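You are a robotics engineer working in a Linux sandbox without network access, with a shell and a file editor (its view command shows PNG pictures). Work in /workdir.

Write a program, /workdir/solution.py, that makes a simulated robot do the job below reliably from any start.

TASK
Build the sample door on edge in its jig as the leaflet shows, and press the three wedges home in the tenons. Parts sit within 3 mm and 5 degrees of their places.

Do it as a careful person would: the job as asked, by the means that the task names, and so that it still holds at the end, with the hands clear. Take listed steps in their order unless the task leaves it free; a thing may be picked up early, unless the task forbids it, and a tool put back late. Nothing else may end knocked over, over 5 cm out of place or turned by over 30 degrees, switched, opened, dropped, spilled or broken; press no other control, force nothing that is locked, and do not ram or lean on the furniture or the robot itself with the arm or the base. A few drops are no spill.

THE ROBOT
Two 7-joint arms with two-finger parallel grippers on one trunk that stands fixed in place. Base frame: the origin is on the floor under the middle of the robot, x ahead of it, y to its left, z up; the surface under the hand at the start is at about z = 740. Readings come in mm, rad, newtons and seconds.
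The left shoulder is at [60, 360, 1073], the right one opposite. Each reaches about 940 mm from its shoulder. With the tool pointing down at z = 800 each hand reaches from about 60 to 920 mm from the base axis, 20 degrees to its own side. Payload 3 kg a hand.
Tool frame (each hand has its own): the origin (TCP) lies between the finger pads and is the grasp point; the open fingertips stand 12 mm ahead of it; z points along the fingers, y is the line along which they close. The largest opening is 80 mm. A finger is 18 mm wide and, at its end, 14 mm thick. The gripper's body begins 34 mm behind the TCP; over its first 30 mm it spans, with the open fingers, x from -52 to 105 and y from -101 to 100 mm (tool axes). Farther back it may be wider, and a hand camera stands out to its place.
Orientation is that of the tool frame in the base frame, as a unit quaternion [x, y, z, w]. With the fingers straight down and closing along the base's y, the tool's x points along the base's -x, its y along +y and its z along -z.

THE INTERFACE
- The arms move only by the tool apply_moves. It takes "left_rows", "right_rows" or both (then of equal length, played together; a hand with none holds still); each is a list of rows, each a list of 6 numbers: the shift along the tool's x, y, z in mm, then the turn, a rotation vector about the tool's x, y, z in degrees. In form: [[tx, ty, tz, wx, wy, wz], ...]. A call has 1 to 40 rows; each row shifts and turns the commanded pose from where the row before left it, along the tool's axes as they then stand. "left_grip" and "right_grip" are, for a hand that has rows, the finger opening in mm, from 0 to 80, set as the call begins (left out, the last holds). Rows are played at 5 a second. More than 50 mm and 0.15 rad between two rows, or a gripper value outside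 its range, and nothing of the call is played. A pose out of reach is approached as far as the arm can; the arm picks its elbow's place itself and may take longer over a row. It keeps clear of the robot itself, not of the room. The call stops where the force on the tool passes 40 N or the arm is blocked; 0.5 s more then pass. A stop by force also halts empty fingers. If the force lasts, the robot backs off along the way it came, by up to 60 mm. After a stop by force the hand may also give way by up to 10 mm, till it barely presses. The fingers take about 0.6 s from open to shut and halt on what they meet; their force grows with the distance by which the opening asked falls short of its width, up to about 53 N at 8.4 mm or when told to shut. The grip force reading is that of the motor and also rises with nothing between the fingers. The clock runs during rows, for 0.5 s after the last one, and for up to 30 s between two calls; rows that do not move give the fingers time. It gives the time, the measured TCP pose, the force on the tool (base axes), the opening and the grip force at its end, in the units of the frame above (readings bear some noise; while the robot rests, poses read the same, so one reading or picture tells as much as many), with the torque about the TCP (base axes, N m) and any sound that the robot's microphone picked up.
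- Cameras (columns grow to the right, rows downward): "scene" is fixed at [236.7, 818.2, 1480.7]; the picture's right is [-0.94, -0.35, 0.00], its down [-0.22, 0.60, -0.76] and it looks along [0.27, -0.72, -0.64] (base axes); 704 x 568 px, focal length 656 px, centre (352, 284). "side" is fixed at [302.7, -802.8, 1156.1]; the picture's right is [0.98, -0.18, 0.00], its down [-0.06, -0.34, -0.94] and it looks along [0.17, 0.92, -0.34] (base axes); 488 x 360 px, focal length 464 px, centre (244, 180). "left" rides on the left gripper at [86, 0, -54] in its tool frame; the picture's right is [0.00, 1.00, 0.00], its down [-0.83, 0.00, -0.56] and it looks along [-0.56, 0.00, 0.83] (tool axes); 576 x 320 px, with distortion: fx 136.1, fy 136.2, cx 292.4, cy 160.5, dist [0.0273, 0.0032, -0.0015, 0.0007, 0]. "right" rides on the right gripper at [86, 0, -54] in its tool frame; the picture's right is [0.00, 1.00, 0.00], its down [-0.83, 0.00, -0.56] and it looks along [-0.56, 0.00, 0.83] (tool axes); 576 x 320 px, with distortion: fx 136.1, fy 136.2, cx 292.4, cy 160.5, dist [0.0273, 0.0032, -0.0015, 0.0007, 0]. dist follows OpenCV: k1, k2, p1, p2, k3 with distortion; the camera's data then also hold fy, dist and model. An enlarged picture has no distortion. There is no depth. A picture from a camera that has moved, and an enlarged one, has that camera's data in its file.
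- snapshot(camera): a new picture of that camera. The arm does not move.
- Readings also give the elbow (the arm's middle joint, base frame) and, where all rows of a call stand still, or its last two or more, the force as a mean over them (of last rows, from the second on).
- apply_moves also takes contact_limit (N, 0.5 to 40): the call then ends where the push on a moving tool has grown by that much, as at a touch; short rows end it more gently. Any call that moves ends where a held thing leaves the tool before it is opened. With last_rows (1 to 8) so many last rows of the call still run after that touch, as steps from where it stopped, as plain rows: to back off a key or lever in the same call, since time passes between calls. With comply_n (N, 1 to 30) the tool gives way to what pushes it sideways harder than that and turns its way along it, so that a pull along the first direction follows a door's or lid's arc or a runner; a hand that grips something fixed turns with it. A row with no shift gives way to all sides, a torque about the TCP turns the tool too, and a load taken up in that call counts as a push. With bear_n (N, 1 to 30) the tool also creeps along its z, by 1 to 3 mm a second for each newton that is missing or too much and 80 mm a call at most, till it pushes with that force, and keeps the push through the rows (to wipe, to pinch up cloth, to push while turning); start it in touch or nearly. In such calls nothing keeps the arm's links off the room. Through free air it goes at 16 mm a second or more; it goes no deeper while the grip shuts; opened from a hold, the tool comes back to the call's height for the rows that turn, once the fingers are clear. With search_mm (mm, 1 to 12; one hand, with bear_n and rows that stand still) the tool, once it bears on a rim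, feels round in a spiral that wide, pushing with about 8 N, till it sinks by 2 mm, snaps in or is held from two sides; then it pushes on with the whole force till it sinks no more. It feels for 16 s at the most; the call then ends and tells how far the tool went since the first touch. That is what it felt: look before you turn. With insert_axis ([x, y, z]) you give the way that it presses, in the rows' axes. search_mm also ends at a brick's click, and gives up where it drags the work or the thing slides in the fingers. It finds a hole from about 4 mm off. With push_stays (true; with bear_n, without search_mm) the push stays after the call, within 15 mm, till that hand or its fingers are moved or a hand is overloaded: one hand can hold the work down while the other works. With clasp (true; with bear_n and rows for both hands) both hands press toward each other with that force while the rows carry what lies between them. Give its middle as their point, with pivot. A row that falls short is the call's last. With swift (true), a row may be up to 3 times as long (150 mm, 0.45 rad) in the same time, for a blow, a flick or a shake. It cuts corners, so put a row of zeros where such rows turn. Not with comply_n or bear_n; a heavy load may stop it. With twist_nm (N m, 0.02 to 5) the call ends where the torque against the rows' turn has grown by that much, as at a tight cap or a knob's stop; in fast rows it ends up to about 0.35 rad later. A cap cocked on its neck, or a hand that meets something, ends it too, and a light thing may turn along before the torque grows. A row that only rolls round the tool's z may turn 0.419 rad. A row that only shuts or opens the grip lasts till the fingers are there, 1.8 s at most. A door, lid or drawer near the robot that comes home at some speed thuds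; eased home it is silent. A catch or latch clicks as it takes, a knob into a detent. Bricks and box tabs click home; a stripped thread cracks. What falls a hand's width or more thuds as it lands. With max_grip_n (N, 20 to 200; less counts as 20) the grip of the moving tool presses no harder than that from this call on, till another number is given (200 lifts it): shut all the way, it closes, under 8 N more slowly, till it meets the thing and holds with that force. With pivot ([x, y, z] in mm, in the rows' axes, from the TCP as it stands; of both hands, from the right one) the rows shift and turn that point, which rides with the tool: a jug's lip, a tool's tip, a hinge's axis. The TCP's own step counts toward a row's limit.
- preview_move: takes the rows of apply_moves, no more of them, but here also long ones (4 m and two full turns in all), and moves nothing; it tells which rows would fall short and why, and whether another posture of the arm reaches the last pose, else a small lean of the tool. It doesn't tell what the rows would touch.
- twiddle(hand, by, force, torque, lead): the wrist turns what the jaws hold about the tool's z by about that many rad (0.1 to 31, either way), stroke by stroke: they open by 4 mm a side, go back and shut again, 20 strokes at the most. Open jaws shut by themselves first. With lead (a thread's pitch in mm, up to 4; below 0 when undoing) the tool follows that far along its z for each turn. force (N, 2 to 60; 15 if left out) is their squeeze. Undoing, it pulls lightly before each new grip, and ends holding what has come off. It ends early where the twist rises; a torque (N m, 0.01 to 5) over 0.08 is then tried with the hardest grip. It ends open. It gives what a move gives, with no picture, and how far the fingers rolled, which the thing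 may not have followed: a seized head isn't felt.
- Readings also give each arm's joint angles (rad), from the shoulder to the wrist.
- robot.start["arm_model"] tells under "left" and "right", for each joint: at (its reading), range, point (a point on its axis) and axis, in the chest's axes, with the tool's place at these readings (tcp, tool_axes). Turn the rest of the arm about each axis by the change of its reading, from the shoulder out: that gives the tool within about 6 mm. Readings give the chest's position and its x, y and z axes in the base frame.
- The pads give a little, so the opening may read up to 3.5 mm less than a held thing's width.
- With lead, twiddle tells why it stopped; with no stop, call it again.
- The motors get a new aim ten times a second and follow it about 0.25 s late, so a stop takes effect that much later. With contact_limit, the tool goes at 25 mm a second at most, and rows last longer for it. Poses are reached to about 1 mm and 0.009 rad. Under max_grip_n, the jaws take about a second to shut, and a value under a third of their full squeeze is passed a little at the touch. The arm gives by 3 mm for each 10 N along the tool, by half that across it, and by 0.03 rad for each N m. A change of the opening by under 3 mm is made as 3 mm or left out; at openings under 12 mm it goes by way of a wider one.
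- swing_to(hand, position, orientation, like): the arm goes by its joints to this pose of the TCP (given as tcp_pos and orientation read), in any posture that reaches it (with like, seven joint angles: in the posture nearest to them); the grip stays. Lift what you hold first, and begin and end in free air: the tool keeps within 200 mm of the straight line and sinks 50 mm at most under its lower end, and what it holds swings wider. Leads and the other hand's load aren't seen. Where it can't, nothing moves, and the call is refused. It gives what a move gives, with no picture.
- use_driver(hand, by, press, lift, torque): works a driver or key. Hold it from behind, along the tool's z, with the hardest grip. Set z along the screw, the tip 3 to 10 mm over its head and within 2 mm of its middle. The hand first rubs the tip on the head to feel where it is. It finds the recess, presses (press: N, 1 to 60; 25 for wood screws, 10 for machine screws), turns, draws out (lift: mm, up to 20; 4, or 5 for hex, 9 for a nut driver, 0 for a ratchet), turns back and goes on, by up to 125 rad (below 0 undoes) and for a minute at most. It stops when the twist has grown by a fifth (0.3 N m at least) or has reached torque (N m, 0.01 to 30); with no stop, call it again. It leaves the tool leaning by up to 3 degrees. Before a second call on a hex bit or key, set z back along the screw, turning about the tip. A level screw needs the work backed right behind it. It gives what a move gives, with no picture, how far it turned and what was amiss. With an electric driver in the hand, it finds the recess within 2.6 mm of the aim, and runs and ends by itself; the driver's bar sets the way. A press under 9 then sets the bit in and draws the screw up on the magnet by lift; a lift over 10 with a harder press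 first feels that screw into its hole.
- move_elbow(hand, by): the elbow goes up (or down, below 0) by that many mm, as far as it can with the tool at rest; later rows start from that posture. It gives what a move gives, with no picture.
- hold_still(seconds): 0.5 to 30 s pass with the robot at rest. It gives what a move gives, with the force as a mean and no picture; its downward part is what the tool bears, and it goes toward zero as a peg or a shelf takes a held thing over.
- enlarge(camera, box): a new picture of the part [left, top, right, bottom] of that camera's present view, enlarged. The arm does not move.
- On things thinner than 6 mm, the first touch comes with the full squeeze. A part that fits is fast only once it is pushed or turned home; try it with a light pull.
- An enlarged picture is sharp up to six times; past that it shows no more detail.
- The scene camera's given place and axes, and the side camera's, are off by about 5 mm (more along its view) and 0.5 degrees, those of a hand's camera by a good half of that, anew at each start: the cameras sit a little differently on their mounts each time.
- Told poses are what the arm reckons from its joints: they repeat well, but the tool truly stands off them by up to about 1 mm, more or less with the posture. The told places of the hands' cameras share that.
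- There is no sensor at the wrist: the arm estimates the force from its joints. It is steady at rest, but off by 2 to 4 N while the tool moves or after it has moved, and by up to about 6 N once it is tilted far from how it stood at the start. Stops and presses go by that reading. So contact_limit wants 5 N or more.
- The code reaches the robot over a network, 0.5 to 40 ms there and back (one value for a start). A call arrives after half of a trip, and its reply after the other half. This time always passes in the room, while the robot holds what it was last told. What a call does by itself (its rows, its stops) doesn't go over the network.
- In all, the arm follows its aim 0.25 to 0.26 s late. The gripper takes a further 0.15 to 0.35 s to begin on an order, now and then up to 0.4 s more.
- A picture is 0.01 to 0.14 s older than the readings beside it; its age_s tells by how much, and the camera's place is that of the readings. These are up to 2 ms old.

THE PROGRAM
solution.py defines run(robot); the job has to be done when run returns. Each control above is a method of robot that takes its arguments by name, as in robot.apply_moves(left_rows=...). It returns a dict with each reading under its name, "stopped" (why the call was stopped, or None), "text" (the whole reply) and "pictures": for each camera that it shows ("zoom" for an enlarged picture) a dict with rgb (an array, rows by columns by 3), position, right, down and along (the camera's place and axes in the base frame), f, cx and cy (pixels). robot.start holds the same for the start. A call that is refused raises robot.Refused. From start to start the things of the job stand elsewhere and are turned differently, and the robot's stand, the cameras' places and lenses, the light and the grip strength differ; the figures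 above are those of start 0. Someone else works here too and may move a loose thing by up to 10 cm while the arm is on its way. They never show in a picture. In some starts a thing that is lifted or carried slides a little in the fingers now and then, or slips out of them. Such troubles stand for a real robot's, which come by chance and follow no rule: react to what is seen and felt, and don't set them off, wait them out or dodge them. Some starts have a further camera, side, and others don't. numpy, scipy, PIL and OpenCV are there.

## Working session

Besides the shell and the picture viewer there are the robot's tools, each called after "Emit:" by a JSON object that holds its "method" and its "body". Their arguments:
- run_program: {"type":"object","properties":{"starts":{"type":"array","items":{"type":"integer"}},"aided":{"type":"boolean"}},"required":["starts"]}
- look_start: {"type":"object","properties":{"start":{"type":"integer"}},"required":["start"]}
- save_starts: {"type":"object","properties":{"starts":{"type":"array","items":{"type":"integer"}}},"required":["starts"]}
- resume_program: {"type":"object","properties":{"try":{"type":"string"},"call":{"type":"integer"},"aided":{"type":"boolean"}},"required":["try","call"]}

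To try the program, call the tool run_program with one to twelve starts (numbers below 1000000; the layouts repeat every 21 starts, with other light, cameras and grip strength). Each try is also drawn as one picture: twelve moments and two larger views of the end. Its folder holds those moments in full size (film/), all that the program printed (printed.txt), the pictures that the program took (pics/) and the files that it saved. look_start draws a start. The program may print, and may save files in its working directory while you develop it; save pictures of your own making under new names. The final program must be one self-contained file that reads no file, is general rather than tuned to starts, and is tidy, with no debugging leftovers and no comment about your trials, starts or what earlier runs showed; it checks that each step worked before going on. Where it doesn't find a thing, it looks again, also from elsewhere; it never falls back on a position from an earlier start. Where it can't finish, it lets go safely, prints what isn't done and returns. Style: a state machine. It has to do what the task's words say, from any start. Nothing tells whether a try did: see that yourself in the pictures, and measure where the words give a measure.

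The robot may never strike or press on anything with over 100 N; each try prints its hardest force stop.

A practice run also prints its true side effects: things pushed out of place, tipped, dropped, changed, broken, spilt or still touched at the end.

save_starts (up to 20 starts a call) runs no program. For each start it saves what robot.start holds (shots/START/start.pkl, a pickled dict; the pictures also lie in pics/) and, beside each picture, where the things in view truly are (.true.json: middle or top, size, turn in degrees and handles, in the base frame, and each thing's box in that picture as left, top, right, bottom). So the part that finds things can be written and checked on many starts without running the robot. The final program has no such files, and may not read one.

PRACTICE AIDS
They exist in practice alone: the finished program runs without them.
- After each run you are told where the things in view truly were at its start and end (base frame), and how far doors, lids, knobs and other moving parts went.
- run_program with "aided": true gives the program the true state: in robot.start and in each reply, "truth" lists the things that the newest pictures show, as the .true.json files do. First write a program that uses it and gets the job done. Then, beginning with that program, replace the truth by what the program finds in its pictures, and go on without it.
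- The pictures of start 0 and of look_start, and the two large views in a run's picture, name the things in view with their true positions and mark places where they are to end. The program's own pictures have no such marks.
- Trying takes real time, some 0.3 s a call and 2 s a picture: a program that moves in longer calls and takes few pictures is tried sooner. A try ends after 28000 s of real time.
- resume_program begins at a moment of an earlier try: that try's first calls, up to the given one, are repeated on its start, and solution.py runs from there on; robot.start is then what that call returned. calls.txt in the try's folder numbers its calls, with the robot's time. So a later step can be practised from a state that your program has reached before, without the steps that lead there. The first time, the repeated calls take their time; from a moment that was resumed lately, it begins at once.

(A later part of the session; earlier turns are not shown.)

```bash
cd /workdir && cat src/30_vision* src/40_arm*
```

```text
# ---------------------------------------------------------------- pictures and edge fitting

# Middle and half range of each colour, as warmth log(r / b) and greenness log(g / sqrt(r b)).
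COLOURS = {"green": (0.0, 0.25, 0.22, 0.12), "grey": (0.0, 0.0, 0.25, 0.09),
           "wood": (1.15, 0.13, 0.75, 0.17), "red": (0.85, -0.2, 0.45, 0.13),
           "brown": (0.58, -0.04, 0.38, 0.11), "white": (0.1, 0.01, 0.22, 0.08)}
BENCH_GREENNESS = 0.19
ARM_ERROR = np.array([0.7, 0.7, 0.7, 0.002, 0.002, 0.002])
MOUNT_ERROR = np.array([3.0, 3.0, 3.0, 0.006, 0.006, 0.006])
FREE = np.array([30.0, 30.0, 30.0, 0.3, 0.3, 0.3])
NEARLY = np.array([3.0, 3.0, 3.0, 0.03, 0.03, 0.03])
SEATED = np.array([1.0, 1.0, 2.0, 0.01, 0.015, 0.01])
FIRM = np.array([0.8, 0.6, 0.8, 0.01, 0.015, 0.01])     # how well a grip is known, in the tool's axes
SLID = np.array([4.0, 1.0, 4.0, 0.02, 0.1, 0.02])       # and how well once the part has slid


class Posed:
    """Anything with a pose that a fit may change."""

    def __init__(self, pose=None):
        self.pose = np.eye(4) if pose is None else pose


class Thing(Posed):
    def __init__(self, name, shape, pose=None):
        super().__init__(pose)
        self.name, self.shape = name, shape
        self.loose = False                      # a part that is not yet in the door
        self.sure = family(name) != "rail"      # its kind is beyond doubt
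        self.attempts = []                      # the arms that have tried to get it from where it lies

    def boxes(self, pose=None):
        return moved_boxes(self.pose if pose is None else pose, self.shape.boxes)

    def cast(self, origin, rays):
        """How far each ray goes until it enters the thing."""
        way = rays_into_boxes(origin, rays, self.boxes())
        near = np.isfinite(way)
        if near.any():
            way[near] = self.shape.cast(moved(inverse(self.pose), origin), rays[near] @ self.pose[:3, :3])
        return way


def tints(rgb):
    """Warmth, greenness and brightness of each pixel."""
    r, g, b = np.moveaxis(np.log(cv2.GaussianBlur(rgb.astype(np.float32), (0, 0), 0.8) + 2), -1, 0)
    return r - b, g - (r + b) / 2, np.exp(g)


class Camera(Posed):
    """A camera's lens and colour cast and, as its pose, the error of its mount."""

    def __init__(self, name, picture):
        super().__init__()
        self.name, self.cast, self.light = name, (0.0, 0.0), 90.0
        self.size = np.array(picture["rgb"].shape[1::-1])
        self.lens = np.array([[picture["f"], 0, picture["cx"]],
                              [0, picture.get("fy", picture["f"]), picture["cy"]], [0, 0, 1]], float)
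        self.distortion = np.array(picture.get("dist", np.zeros(5)), float)
        self.balance([picture["rgb"]])

    def balance(self, pictures):
        """Take the green bench as the measure of colour and brightness."""
        warmth, green, light = np.hstack([np.reshape(tints(rgb), (3, -1)) for rgb in pictures])
        bench = (green > 0.12) & (np.abs(warmth) < 0.35) & (light > 30)
        if bench.mean() > 0.02:
            self.cast = np.median(warmth[bench]), np.median(green[bench]) - BENCH_GREENNESS
            self.light = np.median(light[bench])

    def pixels(self, local):
        """Where points, given in the camera's frame, lie in its whole picture."""
        slopes = np.clip(local[:, :2] / np.maximum(local[:, 2:], 1), -3, 3)
        return cv2.projectPoints(np.column_stack([slopes, np.ones(len(local))]), np.zeros(3), np.zeros(3),
                                 self.lens, self.distortion)[0][:, 0]


class View:
    """An enlarged picture from the pose that the arm tells.

    Its station is the arm's error, shared by pictures from one place; the blockers are boxes round the robot.
    """

    def __init__(self, picture, told, camera, station, blockers):
        self.told, self.camera, self.station, self.blockers = told, camera, station, blockers
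        self.f, self.centre = picture["f"], np.array([picture["cx"], picture["cy"]]) - 0.5
        self.rgb = np.asarray(picture["rgb"])
        self.size = np.array(self.rgb.shape[1::-1])
        self.masks = {}

    @property
    def pose(self):
        return self.told @ self.station.pose @ self.camera.pose

    def project(self, points):
        local = moved(inverse(self.pose), points)
        depth = local[..., 2]
        return local[..., :2] / np.maximum(depth, 1)[..., None] * self.f + self.centre, depth

    def holds(self, pixels, depth, margin=0):
        return (depth > 25) & (pixels >= margin).all(-1) & (pixels < self.size - 1 - margin).all(-1)

    def rays(self, pixels):
        local = np.column_stack([(pixels - self.centre) / self.f, np.ones(len(pixels))])
        return unit(local) @ self.pose[:3, :3].T

    def mask(self, colour):
        """Per pixel: 2 where it has that colour, 0 where not, 1 where it is too dark to tell."""
        if colour not in self.masks:
            warmth, green, light = tints(self.rgb)
            w, g, w_range, g_range = COLOURS[colour]
            has = ((np.abs(warmth - self.camera.cast[0] - w) < w_range)
                   & (np.abs(green - self.camera.cast[1] - g) < g_range))
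            if colour == "white":
                has &= light > 1.25 * self.camera.light
            self.masks[colour] = np.where(has, 2, self.rgb.max(2) < 28).astype(np.uint8)
        return self.masks[colour]

    def coloured(self, colour, pixels):
        at = np.clip(np.rint(pixels), 0, self.size - 1).astype(int)
        return self.mask(colour)[at[..., 1], at[..., 0]] / 2

    def unhidden(self, points, others):
        """True where neither the robot nor one of the other things hides the point."""
        eye = self.pose[:3, 3]
        rays, way = unit(points - eye), np.linalg.norm(points - eye, axis=1)
        clear = rays_into_boxes(eye, rays, self.blockers) > way
        for other in others:
            clear &= other.cast(eye, rays) > way - 1.0
        return clear


class Track:
    """The picture's edges that lie within reach (mm) of a thing's visible edges."""

    PEAKS = 5

    def __init__(self, view, thing, others, reach):
        self.view, self.thing = view, thing
        shape, eye = thing.shape, view.pose[:3, 3]
        points = moved(thing.pose, shape.points)
        pixels, depth = view.project(points)
        along = view.project(points + shape.tangents @ thing.pose[:3, :3].T)[0] - pixels
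        scale = view.f / np.maximum(depth, 1)
        keep = np.flatnonzero(view.holds(pixels, depth, 4) & (np.linalg.norm(along, axis=1) > 0.25 * scale))
        if len(keep):
            way = np.linalg.norm(points[keep] - eye, axis=1)
            keep = keep[thing.cast(eye, unit(points[keep] - eye)) > way - 0.4]
        if len(keep):
            keep = keep[view.unhidden(points[keep], [other for other in others if other is not thing])]
        self.count = len(keep)
        if self.count:
            self.points, self.start, self.scale = shape.points[keep], pixels[keep], scale[keep]
            along = unit(along[keep])
            self.normal = along[:, ::-1] * (1, -1)
            self.offsets, self.strength = self.find_peaks(along, reach)
            if shape.colour:
                self.weigh_by_colour()

    def find_peaks(self, along, reach):
        half = int(np.clip(reach * np.median(self.scale), 3, 45)) + 2
        steps = np.arange(-half, half + 1)
        line = self.start[:, None] + steps[:, None] * self.normal[:, None]
        profile = sum(cv2.remap(self.view.rgb, (line + k * along[:, None]).astype(np.float32), None,
                                cv2.INTER_LINEAR, borderMode=cv2.BORDER_REPLICATE).astype(np.float32)
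                      for k in (-2, -1, 0, 1, 2)) / 5
        slope = np.linalg.norm(profile[:, 2:] - profile[:, :-2], axis=2)
        light = np.linalg.norm(profile[:, 2:] + profile[:, :-2], axis=2) / 2
        before, here, after = slope[:, :-2], slope[:, 1:-1], slope[:, 2:]
        contrast = np.where((here > before) & (here >= after), here / (light[:, 1:-1] + 40), 0)
        offsets = steps[2:-2] + 0.5 * (before - after) / np.minimum(before - 2 * here + after, -1e-6)
        best = np.argsort(-contrast, axis=1)[:, :self.PEAKS]
        contrast = np.take_along_axis(contrast, best, 1)
        offsets = np.clip(np.take_along_axis(offsets, best, 1), -half, half)
        return offsets, contrast ** 2 / (contrast ** 2 + 0.07 ** 2)

    def weigh_by_colour(self):
        """An edge counts for less where the thing's colour is missing on its side of it."""
        view, eye = self.view, self.view.pose[:3, 3]
        found = self.start[:, None] + self.offsets[..., None] * self.normal[:, None]
        for side in (-2.5, 2.5):
            solid = np.isfinite(self.thing.cast(eye, view.rays(self.start + side * self.normal)))
            has = view.coloured(self.thing.shape.colour, found + side * self.normal[:, None])
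            self.strength = self.strength * np.where(solid[:, None], 0.3 + 0.7 * has, 1)

    def misses(self):
        """Pixels from the thing's edges, as they now lie, to the edges that were found."""
        now = self.view.project(moved(self.thing.pose, self.points))[0]
        return self.offsets - ((now - self.start) * self.normal).sum(1)[:, None]

    def support(self):
        """From 0 to 1 for each edge point: how well the picture bears it out."""
        width = np.hypot(0.8, 0.4 * self.scale)[:, None]
        return (self.strength * np.exp(-0.5 * (self.misses() / width) ** 2)).max(1)

    def equations(self, blur):
        """Rates of the misses for a twist of the thing about the origin, the misses, their weights."""
        camera, points = self.view.pose, moved(self.thing.pose, self.points)
        local = moved(inverse(camera), points)
        rate = np.column_stack([self.normal, -(self.normal * local[:, :2]).sum(1) / local[:, 2]])
        rate = rate * (self.view.f / local[:, 2:]) @ camera[:3, :3].T
        misses, width = self.misses(), np.hypot(0.7, blur * self.scale)
        votes = self.strength * np.exp(-0.5 * (misses / width[:, None]) ** 2)
        total = votes.sum(1)
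        miss = (votes * misses).sum(1) / np.maximum(total, 1e-9)
        weight = total / (total + 0.15) / (6 * (0.5 + (max(blur, 0.3) * self.scale) ** 2))
        return np.hstack([rate, np.cross(points, rate)]), miss, weight * self.thing.shape.point_weight


def fit(views, things, priors, others=(), reaches=(5.0, 1.5)):
    """Move whatever has a prior, {posed: (pose, spread)}, until the things' edges match the views.

    Things, cameras and stations may have priors.  Returns the tracks and each one's covariance.
    """
    slots = {posed: slice(6 * i, 6 * i + 6) for i, posed in enumerate(priors)}
    hiding = list(things) + [other for other in others if other not in things]
    for reach in reaches:
        tracks = [Track(view, thing, hiding, reach) for view in views for thing in things]
        tracks = [track for track in tracks if track.count]
        for blur in np.geomspace(0.6 * reach, max(0.12 * reach, 0.2), 7):
            normal, right = np.zeros((6 * len(slots),) * 2), np.zeros(6 * len(slots))
            for posed, (pose, spread) in priors.items():
                normal[slots[posed], slots[posed]] += np.diag(spread ** -2.0)
                right[slots[posed]] += to_twist(inverse(posed.pose) @ pose) / spread ** 2
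            for track in tracks:
                view = track.view
                rates, miss, weight = track.equations(blur)
                square, pull = rates.T @ (rates * weight[:, None]), rates.T @ (miss * weight)
                parts = [(slots[posed], sign * adjoint(pose)) for posed, sign, pose in (
                    (track.thing, 1, track.thing.pose), (view.camera, -1, view.pose),
                    (view.station, -1, view.told @ view.station.pose)) if posed in slots]
                for rows, a in parts:
                    right[rows] += a.T @ pull
                    for columns, b in parts:
                        normal[rows, columns] += a.T @ square @ b
            step = np.linalg.solve(normal, right)
            for posed, slot in slots.items():
                posed.pose = posed.pose @ from_twist(step[slot])
    covariance = np.linalg.inv(normal)
    return tracks, {posed: covariance[slot, slot] for posed, slot in slots.items()}


def supports(tracks, thing):
    return np.concatenate([track.support() for track in tracks if track.thing is thing] + [np.zeros(0)])


def station_priors(views):
    return {view.station: (np.eye(4), ARM_ERROR) for view in views}


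# ---------------------------------------------------------------- arms

DOWN = frame(np.diag([-1.0, 1.0, -1.0]))
READY = np.array([0.0, 0.0, 0.0, 2.1, 0.0, 1.0, 0.0])


class Trouble(Exception):
    """A step did not go as planned."""


class Lost(Trouble):
    """A thing is not where it was thought to be."""


def rotation_errors(wanted, actual):
    return Rotation.from_matrix(wanted @ actual.transpose(0, 2, 1)).as_rotvec()


class Arm:
    """One arm: its kinematics, its latest readings and what it holds."""

    def __init__(self, name, start):
        self.name, self.side = name, 1 if name == "left" else -1
        model = start["arm_model"][name]
        chest = frame(np.transpose(start["chest axes"]), start["chest position"])
        self.zero, (self.low, self.high) = np.array(model["at"]), np.transpose(model["range"])
        self.pivots, self.axes = moved(chest, model["point"]), unit(model["axis"]) @ chest[:3, :3].T
        self.tool_zero = chest @ frame(Rotation.from_matrix(np.transpose(model["tool_axes"])).as_matrix(),
                                       model["tcp"])
        self.read(start)
        picture = start["pictures"][name]
        axes = Rotation.from_matrix(np.column_stack([picture["right"], picture["down"], picture["along"]]))
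        self.mount = inverse(frame(self.tool_zero[:3, :3], self.tool[:3, 3])) @ frame(
            axes.as_matrix(), picture["position"])
        self.camera = Camera(name, picture)
        self.rest = shift(300, 450 * self.side, BENCH_HEIGHT + 390) @ DOWN
        self.rest_joints = self.postures(self.rest)[0]
        self.held, self.grip = None, None       # the held thing and its pose in the tool frame

    def read(self, reply):
        self.tool = frame(Rotation.from_quat(reply[self.name + "_orientation"]).as_matrix(),
                          reply[self.name + "_tcp_pos"])
        self.joints = np.array(reply[self.name + "_joint angles"])
        self.opening = reply[self.name + "_gripper_width"]
        self.force = np.array(reply[self.name + "_ft_force"])

    def forward(self, joints):
        """For rows of joint angles: tool poses, and each joint's pivot and axis."""
        joints = np.atleast_2d(joints)
        axes, place = np.eye(3)[None], np.zeros((1, 3))
        pivots, directions = np.empty((2, len(joints), 7, 3))
        for i, (pivot, axis) in enumerate(zip(self.pivots, self.axes)):
            pivots[:, i], directions[:, i] = axes @ pivot + place, axes @ axis
            angle, cross = (joints[:, i] - self.zero[i])[:, None, None], np.cross(np.eye(3), axis)
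            axes = axes @ (np.eye(3) + np.sin(angle) * cross + (1 - np.cos(angle)) * (cross @ cross))
            place = pivots[:, i] - axes @ pivot
        tools = np.tile(np.eye(4), (len(joints), 1, 1))
        tools[:, :3, :3], tools[:, :3, 3] = axes @ self.tool_zero[:3, :3], axes @ self.tool_zero[:3, 3] + place
        return tools, pivots, directions

    def solve(self, tools, joints, rounds=25):
        """Joint angles for the tool poses, from the given ones on, and which poses were reached."""
        tools = np.reshape(tools, (-1, 4, 4))
        joints = np.array(np.broadcast_to(joints, (len(tools), 7)))
        for count in range(rounds + 1):
            now, pivots, axes = self.forward(joints)
            error = np.hstack([(tools[:, :3, 3] - now[:, :3, 3]) / 300,
                               rotation_errors(tools[:, :3, :3], now[:, :3, :3])])
            size = np.linalg.norm(error, axis=1, keepdims=True)
            if count == rounds:
                return joints, size[:, 0] < 0.004
            rates = np.concatenate([np.cross(axes, now[:, None, :3, 3] - pivots) / 300, axes], axis=2)
            ease = (READY - joints) * (0.15, 0, 0.15, 0, 0.05, 0, 0) * (count < rounds - 4)
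            rest = error * np.minimum(1, 0.6 / np.maximum(size, 1e-9)) - (ease[:, None] @ rates)[:, 0]
            square = rates.transpose(0, 2, 1) @ rates + 0.004 * np.eye(6)
            joints = np.clip(joints + ease + (rates @ np.linalg.solve(square, rest[..., None]))[..., 0],
                             self.low, self.high)

    def postures(self, tools):
        """An easy posture for each tool pose and its strain, which is infinite out of reach."""
        tools = np.reshape(tools, (-1, 4, 4))
        seeds = np.tile(READY, (len(tools), 1))
        wrist = tools[:, :3, 3] - 200 * tools[:, :3, 2] - self.pivots[0]
        seeds[:, 0] = np.arctan2(wrist[:, 1], wrist[:, 0]) * np.sign(self.axes[0, 2])
        now, _, axes = self.forward(seeds)
        spin = Rotation.from_matrix(tools[:, :3, :3] @ now[:, :3, :3].transpose(0, 2, 1)).as_quat()
        roll = 2 * np.arctan2((spin[:, :3] * axes[:, 6]).sum(1), spin[:, 3])
        middle = (self.low[6] + self.high[6]) / 2
        seeds[:, 6] = np.clip((roll - middle + np.pi) % (2 * np.pi) - np.pi + middle, self.low[6], self.high[6])
        joints, reached = self.solve(tools, seeds)
        return joints, np.where(reached, self.strain(joints), np.inf)

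    def reach_costs(self, tools, costs, obstacles):
        """The costs with the strain of each pose added; infinite out of reach or where a link is blocked."""
        costs, free = np.array(costs, float), np.flatnonzero(np.isfinite(costs))
        if len(free):
            joints, strain = self.postures(tools[free])
            costs[free] += np.where(least_gaps(self.link_boxes(joints)[:, 1:], obstacles) > 5, strain, np.inf)
        return costs

    def strain(self, joints):
        """Grows as joints near their ends or the elbow nears the stretch."""
        room = np.minimum(joints - self.low, self.high - joints)
        room[:, 3] = np.minimum(room[:, 3], joints[:, 3] - 0.55)
        cost = (np.maximum(0.5 - room, 0) ** 2).sum(1) * 12 + 0.15 * joints[:, 4] ** 2
        return np.where(room.min(1) > 0.1, cost, np.inf)

    def link_boxes(self, joints):
        """For rows of joint angles, boxes round the upper arm, the forearm and the wrist."""
        shoulder, elbow, wrist = self.forward(joints)[1][:, [0, 3, 4]].transpose(1, 0, 2)
        along = unit(wrist - elbow)
        return np.stack([rod_box(shoulder, elbow, 70), rod_box(elbow - 60 * along, wrist - 150 * along, 70),
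                         rod_box(wrist - 150 * along, wrist + 55 * along, 72)], 1)

    def boxes(self, tool=None, joints=None):
        """Boxes round the whole arm, as it stands or in the given posture."""
        tool, joints = (self.tool, self.joints) if tool is None else (tool, joints)
        return np.vstack([moved_boxes(tool, hand_boxes(self.opening)), self.link_boxes(joints)[0], self.base_box()])

    def base_box(self):
        return rod_box(self.pivots[0] - 340 * Z, self.pivots[0] + 70 * Z, 95)

    def gaps(self, tools, obstacles, opening=None, load=None, joints=None):
        """For each tool pose, the least gap from the obstacles to the hand, its load and (with joints) the links."""
        tools = np.reshape(tools, (-1, 4, 4))
        sets = [moved_boxes(tools, hand_boxes(self.opening if opening is None else opening))]
        if load is not None:
            sets.append(moved_boxes(tools, load))
        if joints is not None:
            sets.append(self.link_boxes(joints)[:, 1:])
        return least_gaps(np.concatenate(sets, 1), obstacles)

    def load(self):
        return None if self.held is None else self.held.boxes(self.grip)

    def route(self, goal, obstacles):
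        """Tool poses that lead to the goal posture clear of the obstacles, or None."""
        ends = np.array([self.joints, goal])
        tools = self.forward(ends)[0]
        needed = min(15.0, 0.85 * self.gaps(tools, obstacles, None, self.load(), ends).min())
        needed = min(needed, needed / 0.7)
        top = tools[:, 2, 3].max()
        vias = [[]]
        for height in (0, 50, 110, 180):
            for back in (0, 80, 160):
                lifted = [shift(-back, 0, top + height - tool[2, 3]) @ tool for tool in tools]
                joints, reached = self.solve(lifted, ends)
                vias += [[joints[i] for i in pick] for pick in ((0,), (1,), (0, 1)) if reached[list(pick)].all()]
        chance = np.random.default_rng(0)
        vias += [list(ends + chance.normal(0, spread, (2, 7))) for spread in np.linspace(0.15, 0.5, 80)]
        for via in vias:
            stops = np.clip([self.joints, *via, goal], self.low, self.high)
            joints = np.vstack([np.linspace(a, b, 2 + int(self.travel(a, b) / 12))[1:]
                                for a, b in zip(stops, stops[1:])])
            path = self.forward(joints)[0]
            if all(self.gaps(path[k::3], obstacles, None, self.load(), joints[k::3]).min() >= needed
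                   for k in range(min(3, len(path)))):
                return path
        return None

    def travel(self, a, b):
        """Roughly how far the hand's corners move between two postures."""
        tools = self.forward(np.linspace(a, b, 5))[0]
        return sum(max(d, 3.5 * angle) for d, angle in map(apart, tools, tools[1:]))
```

```bash
cd /workdir && cat src/50_finding*
```

```text
# ---------------------------------------------------------------- finding things

def plane_pixels(view, origin, step):
    """The homography from a level grid, columns along x and rows along y, to the picture."""
    back = inverse(view.pose)
    local = np.column_stack([back[:3, 0] * step, back[:3, 1] * step, moved(back, origin)])
    return np.array([[view.f, 0, view.centre[0]], [0, view.f, view.centre[1]], [0, 0, 1]]) @ local


def on_plane(view, image, origin, step, size, free):
    """A one-channel image as it falls on a level grid; 0 outside the picture and beyond its free depths."""
    warp = plane_pixels(view, origin, step)
    depth = np.add.outer(np.arange(size[1], dtype=np.float32) * np.float32(warp[2, 1]) + np.float32(warp[2, 2]),
                         np.arange(size[0], dtype=np.float32) * np.float32(warp[2, 0]))
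    image, free = (cv2.warpPerspective(each, warp, size, flags=cv2.INTER_NEAREST | cv2.WARP_INVERSE_MAP)
                   for each in (image, free))
    return image * ((depth > 25) & (depth < free))


def depths(view, boxes, coarse=4):
    """For each pixel, the depth at which the boxes begin."""
    size = view.size // coarse
    pixels = (np.stack(np.meshgrid(*map(np.arange, size)), -1).reshape(-1, 2) + 0.5) * coarse - 0.5
    rays = view.rays(pixels)
    depth = np.minimum(rays_into_boxes(view.pose[:3, 3], rays, boxes), 1e4) * (rays @ view.pose[:3, 2])
    depth = cv2.erode(depth.reshape(size[::-1]).astype(np.float32), np.ones((3, 3)))
    return cv2.resize(depth, tuple(view.size), interpolation=cv2.INTER_NEAREST)


def colour_share(views, colour, origin, step, size):
    """For each cell of a level grid, the share of the views that show the colour."""
    has, seen = np.zeros((2, size[1], size[0]), np.float32)
    for view in views:
        state = on_plane(view, view.mask(colour) + 1, origin, step, size, depths(view, view.blockers))
        has += state == 3
        seen += state > 0
    return has / np.maximum(seen, 1)


def find_bench(views):
    """The bench's frame, from the pattern of grey fixtures on its green top, and how well it matches."""
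    origin, step, size, half = np.array([-300.0, -1200.0, BENCH_HEIGHT + 18]), 5.0, (360, 480), 115
    grey = colour_share(views, "grey", origin, step, size) - colour_share(views, "green", origin, step, size)
    best = (-np.inf, None)
    for yaw in np.arange(-40, 41, 2):
        pattern = np.zeros((2 * half + 1,) * 2, np.float32)
        patches = [(block(-200, 120, -430, 460, 0, 0), -1)] + [
            (moved(pose, SHAPES[name].corners), 2) for name, pose in FIXTURES.items()]
        for corners, value in patches:
            cells = np.rint(moved(turn(Z, yaw), corners)[:, :2] / step + half).astype(np.int32)
            cv2.fillConvexPoly(pattern, cv2.convexHull(cells), value)
        match = cv2.filter2D(grey, -1, pattern / np.abs(pattern).sum(), borderType=cv2.BORDER_CONSTANT)
        _, score, _, (i, j) = cv2.minMaxLoc(match)
        if score > best[0]:
            best = score, shift(origin[0] + i * step, origin[1] + j * step, BENCH_HEIGHT) @ turn(Z, yaw)
    return best[1], best[0]


def posed_points(poses, points):
    return points.astype(np.float32) @ poses[:, :3, :3].transpose(0, 2, 1) + poses[:, None, :3, 3]


def climb(score, poses, spread, keep, rounds=24):
    """Improve poses by random twists of a shrinking spread, dropping the worst.  Returns the best first."""
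    chance, poses = np.random.default_rng(0), np.array(poses, np.float32)
    values = score(poses)
    for count, scale in zip(np.geomspace(min(len(poses), 12 * keep), keep, rounds), np.geomspace(1, 0.12, rounds)):
        order = np.argsort(-values)[:int(count)]
        poses, values = poses[order], values[order]
        twists = chance.normal(0, scale * spread, (len(poses) * 8, 6)) * (chance.random((len(poses) * 8, 6)) < 0.5)
        steps = np.tile(np.eye(4, dtype=np.float32), (len(twists), 1, 1))
        steps[:, :3, :3], steps[:, :3, 3] = Rotation.from_rotvec(twists[:, 3:]).as_matrix(), twists[:, :3]
        trials = poses[:, None] @ steps.reshape(-1, 8, 4, 4)
        tried = score(trials.reshape(-1, 4, 4)).reshape(-1, 8)
        better = tried.max(1) > values
        poses[better], values[better] = trials[better, tried.argmax(1)[better]], tried.max(1)[better]
    order = np.argsort(-values)
    return poses[order].astype(float), values[order]


def find_leaflet(views, bench):
    """The leaflet's pose, from its white sheet against the green top, and how well it matches."""
    across = np.linspace(-200, 200, 11)
    groups = [([(0.57 * z, y, z) for y in across for z in (5, 14)], "white"),
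              ([(0.57 * z, y, z) for y in across for z in (40, 80, 140)], "white"),
              ([(x, y, 0) for y in across for x in (-5, -20)], "green")]
    for side, (y, colour) in itertools.product((-1, 1), ((203, "white"), (217, "green"))):
        groups.append(([(0.57 * z, side * y, z) for z in (0, 8, 16, 25, 40, 60)], colour))

    def score(poses):
        total = 0
        for points, colour in groups:
            points = posed_points(poses, np.array(points))
            votes = {"white": 0.5, "green": 0.5}
            for view in views:
                pixels, depth = view.project(points)
                for name in votes:
                    votes[name] += (view.holds(pixels, depth) & (view.coloured(name, pixels) == 1)).sum(1)
            total += np.log(0.1 + votes[colour] / sum(votes.values())) / len(groups)
        return np.exp(total) - 0.1

    seeds = [bench @ shift(x, y) @ turn(Z, yaw) for x, y, yaw
             in itertools.product(range(60, 260, 15), range(-200, 201, 20), range(-18, 19, 6))]
    poses, values = climb(score, seeds, np.array([8, 15, 0, 0, 0, 0.05]), 4, 12)
    return poses[0], values[0]


class Hull:
    """The room over the bench that looks like one colour from all sides and that no known thing explains."""

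    def __init__(self, views, colour, area, known):
        self.views, self.low = views, area.min(0)
        self.step, height = (2.0, 70.0) if colour == SHAPES["wedge"].colour else (3.5, 180.0)
        size = np.ceil(np.r_[(area.max(0) - self.low)[:2], height] / self.step).astype(int)
        self.low[2] += self.step / 2
        self.against, has = np.zeros((2, *size[::-1]), np.uint8)
        boxes = [thing.boxes() for thing in known]
        for view in views:
            free, state = depths(view, np.vstack([view.blockers, *boxes])), view.mask(colour) + 1
            for k in range(size[2]):
                plane = self.low + k * self.step * Z, self.step, tuple(size[:2])
                seen = on_plane(view, state, *plane, free)
                has[k] += seen == 3
                self.against[k] += seen == 1
        self.cells = np.nonzero((has >= 2) & (self.against <= (has >= 4)))
        self.points = self.low + np.column_stack(self.cells[::-1]) * self.step
        self.votes = np.zeros((len(views), len(self.points)), bool)
        for view, votes in zip(views, self.votes):
            pixels, depth = view.project(self.points)
            votes[:] = view.holds(pixels, depth) & (view.coloured(colour, pixels) == 1)
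        self.solid = np.zeros(self.against.shape, bool)
        self.fresh, self.field, self.heights = None, None, None
        self.explain([thing for thing in known if thing.shape.colour == colour], known)

    def explain(self, things, solids):
        """Give the pixels that show these things no more say, and keep the search out of the solids."""
        for view, votes in zip(self.views, self.votes):
            if things and votes.any():
                boxes, eye = grown(np.vstack([thing.boxes() for thing in things]), 1.5), view.pose[:3, 3]
                votes[votes] = np.isinf(rays_into_boxes(eye, unit(self.points[votes] - eye), boxes))
        for box in (box for thing in solids for box in thing.boxes()):
            axes = box[6:].reshape(3, 3)
            reach = np.abs(axes) @ box[3:6]
            low, high = (np.clip((box[:3] + side * reach - self.low) / self.step + 0.5, 0, self.solid.shape[::-1])
                         .astype(int) for side in (-1, 1))
            window = tuple(slice(a, b) for a, b in zip(low[::-1], high[::-1]))
            places = self.low + np.moveaxis(np.mgrid[window][::-1], 0, -1) * self.step
            self.solid[window] |= (np.abs((places - box[:3]) @ axes) < box[3:6] - 1).all(-1)
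        self.fresh = np.minimum(self.votes.sum(0), 4) / 4 * ~self.solid[self.cells]
        field = np.zeros(self.solid.shape, np.float32)
        field[self.cells] = self.fresh
        field -= np.where(self.solid, 1, 0.4 * np.minimum(self.against, 2))
        self.field = np.pad(ndimage.gaussian_filter(field, 0.6), 1, constant_values=-0.8)
        levels = np.arange(len(field), dtype=np.uint8)[:, None, None]
        self.heights = np.pad(levels - np.maximum.accumulate(levels * self.solid), 1, mode="edge")

    def at(self, grid, points):
        cells = (points - self.low.astype(np.float32)) / self.step + 1.5
        i, j, k = np.moveaxis(np.clip(cells.astype(int), 0, np.array(grid.shape[::-1]) - 1), -1, 0)
        return grid[k, j, i]

    def afloat(self, shape, points):
        """From 0 to 1 for sets of points: how clearly nothing bears them.  Wood may lie on wood not yet found."""
        height = self.at(self.heights, points).min(-1) * self.step
        return np.clip((height - (70 if shape.colour == "wood" else 7)) / 20, 0, 1)

    def filling(self, shape, poses):
        points = posed_points(poses, shape.core)
        return self.at(self.field, points).mean(1) - self.afloat(shape, points)

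    def pairs(self, shape):
        """Pairs of cells that may lie toward the two ends of the shape; each blob of the hull gets its share."""
        chance, length = np.random.default_rng(0), (shape.high - shape.low).max()
        weights, volume = self.fresh ** 2, np.zeros(self.solid.shape, bool)
        volume[self.cells] = weights > 0
        blobs = ndimage.label(ndimage.maximum_filter(volume, 1 + int(length / 40)), np.ones((3, 3, 3)))[0][self.cells]
        borne = weights * (1 - self.afloat(shape, self.points[:, None]))
        sizes, pairs = np.bincount(blobs, borne, minlength=1), [np.zeros((0, 2, 3))]
        for blob in np.argsort(-sizes)[:min(15, (sizes > 2).sum())]:
            a, b = (chance.choice(self.points[blobs == blob], 100000, p=each[blobs == blob] / each[blobs == blob].sum())
                    for each in (borne, weights))
            span = np.linalg.norm(b - a, axis=1)
            good = (span > 0.4 * length) & (span < length) & (np.abs(b - a)[:, 2] < 0.9 * span)
            pairs.append(np.stack([a, b], 1)[good][:int(min(4 * sizes[blob] + 150, 6000, 30 * length))])
        return np.concatenate(pairs).transpose(1, 0, 2)

    def guesses(self, shape, count):
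        """Up to so many different poses in which the shape fills the hull well."""
        chance, size = np.random.default_rng(0), shape.high - shape.low
        a, b = self.pairs(shape)
        if not len(a):
            return []
        along = unit(b - a)
        side = unit(np.cross(Z, along))
        side = np.where(chance.random((len(a), 1)) < 0.5, side, np.cross(along, side))
        seeds = np.tile(np.eye(4), (len(a), 1, 1))
        seeds[:, :3, :3] = np.roll(np.stack([along, side, np.cross(along, side)], -1), size.argmax(), -1)
        seeds[:, :3, 3] = (a + b) / 2
        spread = np.r_[size / 25 + 2, np.where(size == size.max(), 0.3, 14 / size.max())]
        shell = shape.lattice(7.0)
        shell = shell[shape.outside(shell) > 6]

        def score(trials):
            spill = np.maximum(self.at(self.field, posed_points(trials, shell)), 0).mean(1)
            return self.filling(shape, trials) - 0.7 * spill

        poses, values = climb(score, seeds, spread, 40)
        found = []
        for pose, value in zip(poses, values):
            if value > max(0.05, 0.5 * values[0]) and all(apart(pose, other)[0] > 15 for other in found):
                found.append(pose)
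        return found[:count]


def showing(views, thing):
    """The views that hold a good part of the thing."""
    points = moved(thing.pose, thing.shape.points[::4])
    return [view for view in views if view.holds(*view.project(points)).mean() > 0.15]


def place_exactly(views, thing, others, reaches=(5.0, 1.5), spread=FREE):
    """Fit one thing.  Returns the support of each of its visible edge points."""
    return supports(fit(showing(views, thing), [thing], {thing: (thing.pose, spread)}, others, reaches)[0], thing)


def coloured_share(views, thing, others):
    """How much of the thing's visible surface has its colour, and from how many points that is told."""
    points, votes = moved(thing.pose, thing.shape.core), []
    for view in views:
        pixels, depth = view.project(points)
        inside, eye = view.holds(pixels, depth, 2), view.pose[:3, 3]
        if inside.any():
            rays = unit(points[inside] - eye)
            way = thing.cast(eye, rays)
            hit = np.isfinite(way)
            if hit.any():
                clear = view.unhidden(eye + rays[hit] * way[hit, None], others)
                votes += list(view.coloured(thing.shape.colour, pixels[inside][hit][clear]))
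    return np.mean(votes) if votes else 0.0, len(votes)


def quality(support, doubt=15):
    """The mean support, less where there are few points to tell by."""
    return support.sum() / (len(support) + doubt)


def look_for(views, thing, poses, others, spread=NEARLY):
    """Fit the thing's outline from each of the poses on.

    Returns how well edges and colour bear out the best fit, and its pose.
    """
    def attempt(pose):
        seen = Thing(thing.name, thing.shape.outline, pose)
        value = quality(place_exactly(views, seen, others, (6.0, 3.0, 1.2), spread), 6)
        value *= coloured_share(views, Thing(thing.name, thing.shape, seen.pose), others)[0]
        return value - apart(seen.pose, poses[0])[0] / 350, seen.pose

    return max(map(attempt, poses), key=first)


def evidence(support):
    """Edges that are there speak for a guess, missing ones against it."""
    return (support - 0.35).sum()


def variants(names, pose):
    """The things of these kinds, each way round, whose bodies have the same outline in that pose."""
    middle = shift(*SHAPES[names[0]].boxes[0, :3])
    return [Thing(name, SHAPES[name], pose @ middle @ flip @ inverse(middle))
            for name in names for flip in SHAPES[name].flips]


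def pick_out(hull, names, known):
    """The best thing of one of these like-sized kinds in the hull, and how well it is borne out."""
    shape = SHAPES[names[0]]
    long = (shape.high - shape.low).argmax()
    best = (None, 0.0)
    for guess in hull.guesses(shape, 5):
        others = [thing for thing in known if box_gaps(thing.boxes(), moved_boxes(guess, shape.boxes)).min() < 60]
        level = np.degrees(np.arctan2(guess[2, long - 1], guess[2, long - 2]))
        trials = [Thing(names[0], shape, guess @ turn(np.eye(3)[long], level + roll)) for roll in range(0, 180, 30)]
        rough = max(trials, key=lambda thing: quality(place_exactly(hull.views, thing, others, (7.0, 4.0, 2.0))))
        fits = [(thing, place_exactly(hull.views, thing, others, (3.0, 1.5))) for thing in variants(names, rough.pose)]
        thing, support = max(fits, key=lambda pair: evidence(pair[1]) * (1 + 0.08 * pair[0].pose[2, 2]))
        value = quality(support) * np.clip(0.6 + hull.filling(shape, thing.pose[None])[0], 0, 1)
        note(f"  guess {guess[:3, 3]} -> {thing.pose[:3, 3]} q {quality(support):.2f} value {value:.2f}", quiet=True)
        if value > best[1]:
            best = thing, value
        if value > 0.66:
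            break
    return best


def in_fingers(views, thing, tool, others):
    """The pose of a held thing that may have slid, and how well it is borne out.

    Edges that run across the picture are few but tell most about a slide, so they count once more.
    """
    grip = inverse(tool) @ thing.pose

    def attempt(x, z, angle, spread):
        seen = Thing(thing.name, thing.shape.outline, tool @ shift(x, 0, z) @ turn(Y, angle) @ grip)
        spread = np.abs(np.kron(np.eye(2), grip[:3, :3].T)) @ spread
        tracks = fit(views, [seen], {seen: (seen.pose, spread)}, others, (4.0, 2.0, 1.0))[0]
        across = np.concatenate([np.abs(track.normal[:, 1]) > 0.7 for track in tracks] + [np.zeros(0, bool)])
        support = supports(tracks, seen)
        value = 0.7 * quality(support, 3) + 0.3 * quality(support[across], 3)
        return value - sum(apart(tool, seen.pose @ inverse(grip))) / 350, seen.pose

    best = attempt(0, 0, 0, FIRM)
    for enough, step, turns in ((1.0, 5, range(-10, 11, 5)), (0.5, 9, range(-32, 33, 8))):
        if best[0] < enough:
            slides = itertools.product(range(-2 * step, 3 * step, step), range(-step, 3 * step, step), turns)
            value, pose = max((attempt(*slide, SLID) for slide in slides), key=first)
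            best = max(best, (value - 0.015, pose), key=first)
    return best


def levelled(pose):
    """The pose with its most upright axis set exactly upright, if it nearly is."""
    axis = pose[:3, np.abs(pose[2, :3]).argmax()]
    swing = np.cross(axis * np.sign(axis[2]), Z)
    return frame(rotation(swing) @ pose[:3, :3], pose[:3, 3]) if np.linalg.norm(swing) < 0.2 else pose


def groove_darkness(views, rail, side, others):
    """How much darker than its lips the middle of one narrow side of a rail looks, as a log ratio."""
    seen = Thing("lock rail", SHAPES["lock rail"], rail.pose)
    value = quality(place_exactly(views, seen, others, (6.0, 3.0, 1.2), np.array([3, 3, 3, 0.02, 0.02, 0.02])))
    ratios = []
    for view, z in itertools.product(views, range(-62, 45, 3)):
        points = moved(seen.pose, [(18 * side, y, z) for y in (-8, 8, -3.3, 0, 3.3)])
        pixels, depth = view.project(points)
        if view.holds(pixels, depth, 2).all() and view.unhidden(points, others).all():
            light = np.log([cv2.getRectSubPix(view.rgb, (3, 3), tuple(pixel)).mean() + 3 for pixel in pixels])
            ratios.append(light[:2].min() - np.sort(light[2:])[:2].mean())
    note(f"groove side {side} q {value:.2f} n {len(ratios)} dark {np.percentile(ratios, (20, 50, 80)) if ratios else 0}", views=views, things=[seen])
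    if value < 0.3 or len(ratios) < 6:
        raise Trouble("the rail's side cannot be made out")
    return np.median(ratios)


def in_slots(views, poses, names, known):
    """The things of these kinds that stand in the slots of a rack."""
    trials, found = [Thing(names[0], SHAPES[names[0]], pose) for pose in poses], []
    top = trials[0].shape.core
    for trial in trials:
        points, votes = moved(trial.pose, top[top[:, 2] > 0]), {name: [] for name in names}
        for view in views:
            pixels, depth = view.project(points)
            seen = view.holds(pixels, depth)
            if seen.any():
                seen &= view.unhidden(points, [other for other in trials + known if other is not trial])
                for name in names:
                    votes[name] += list(view.coloured(SHAPES[name].colour, pixels[seen]))
        share, name = max((sum(votes[name]) / (len(votes[name]) + 2), name) for name in names)
        note(f"slot {name} {share:.2f}")
        if share > 0.45:
            found.append(Thing(name, SHAPES[name], trial.pose))
    for thing in found:
        place_exactly(views, thing, found + known, (3.0, 1.2), np.array([0.7, 0.7, 0.5, 0.02, 0.01, 0.01]))
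    return found
```

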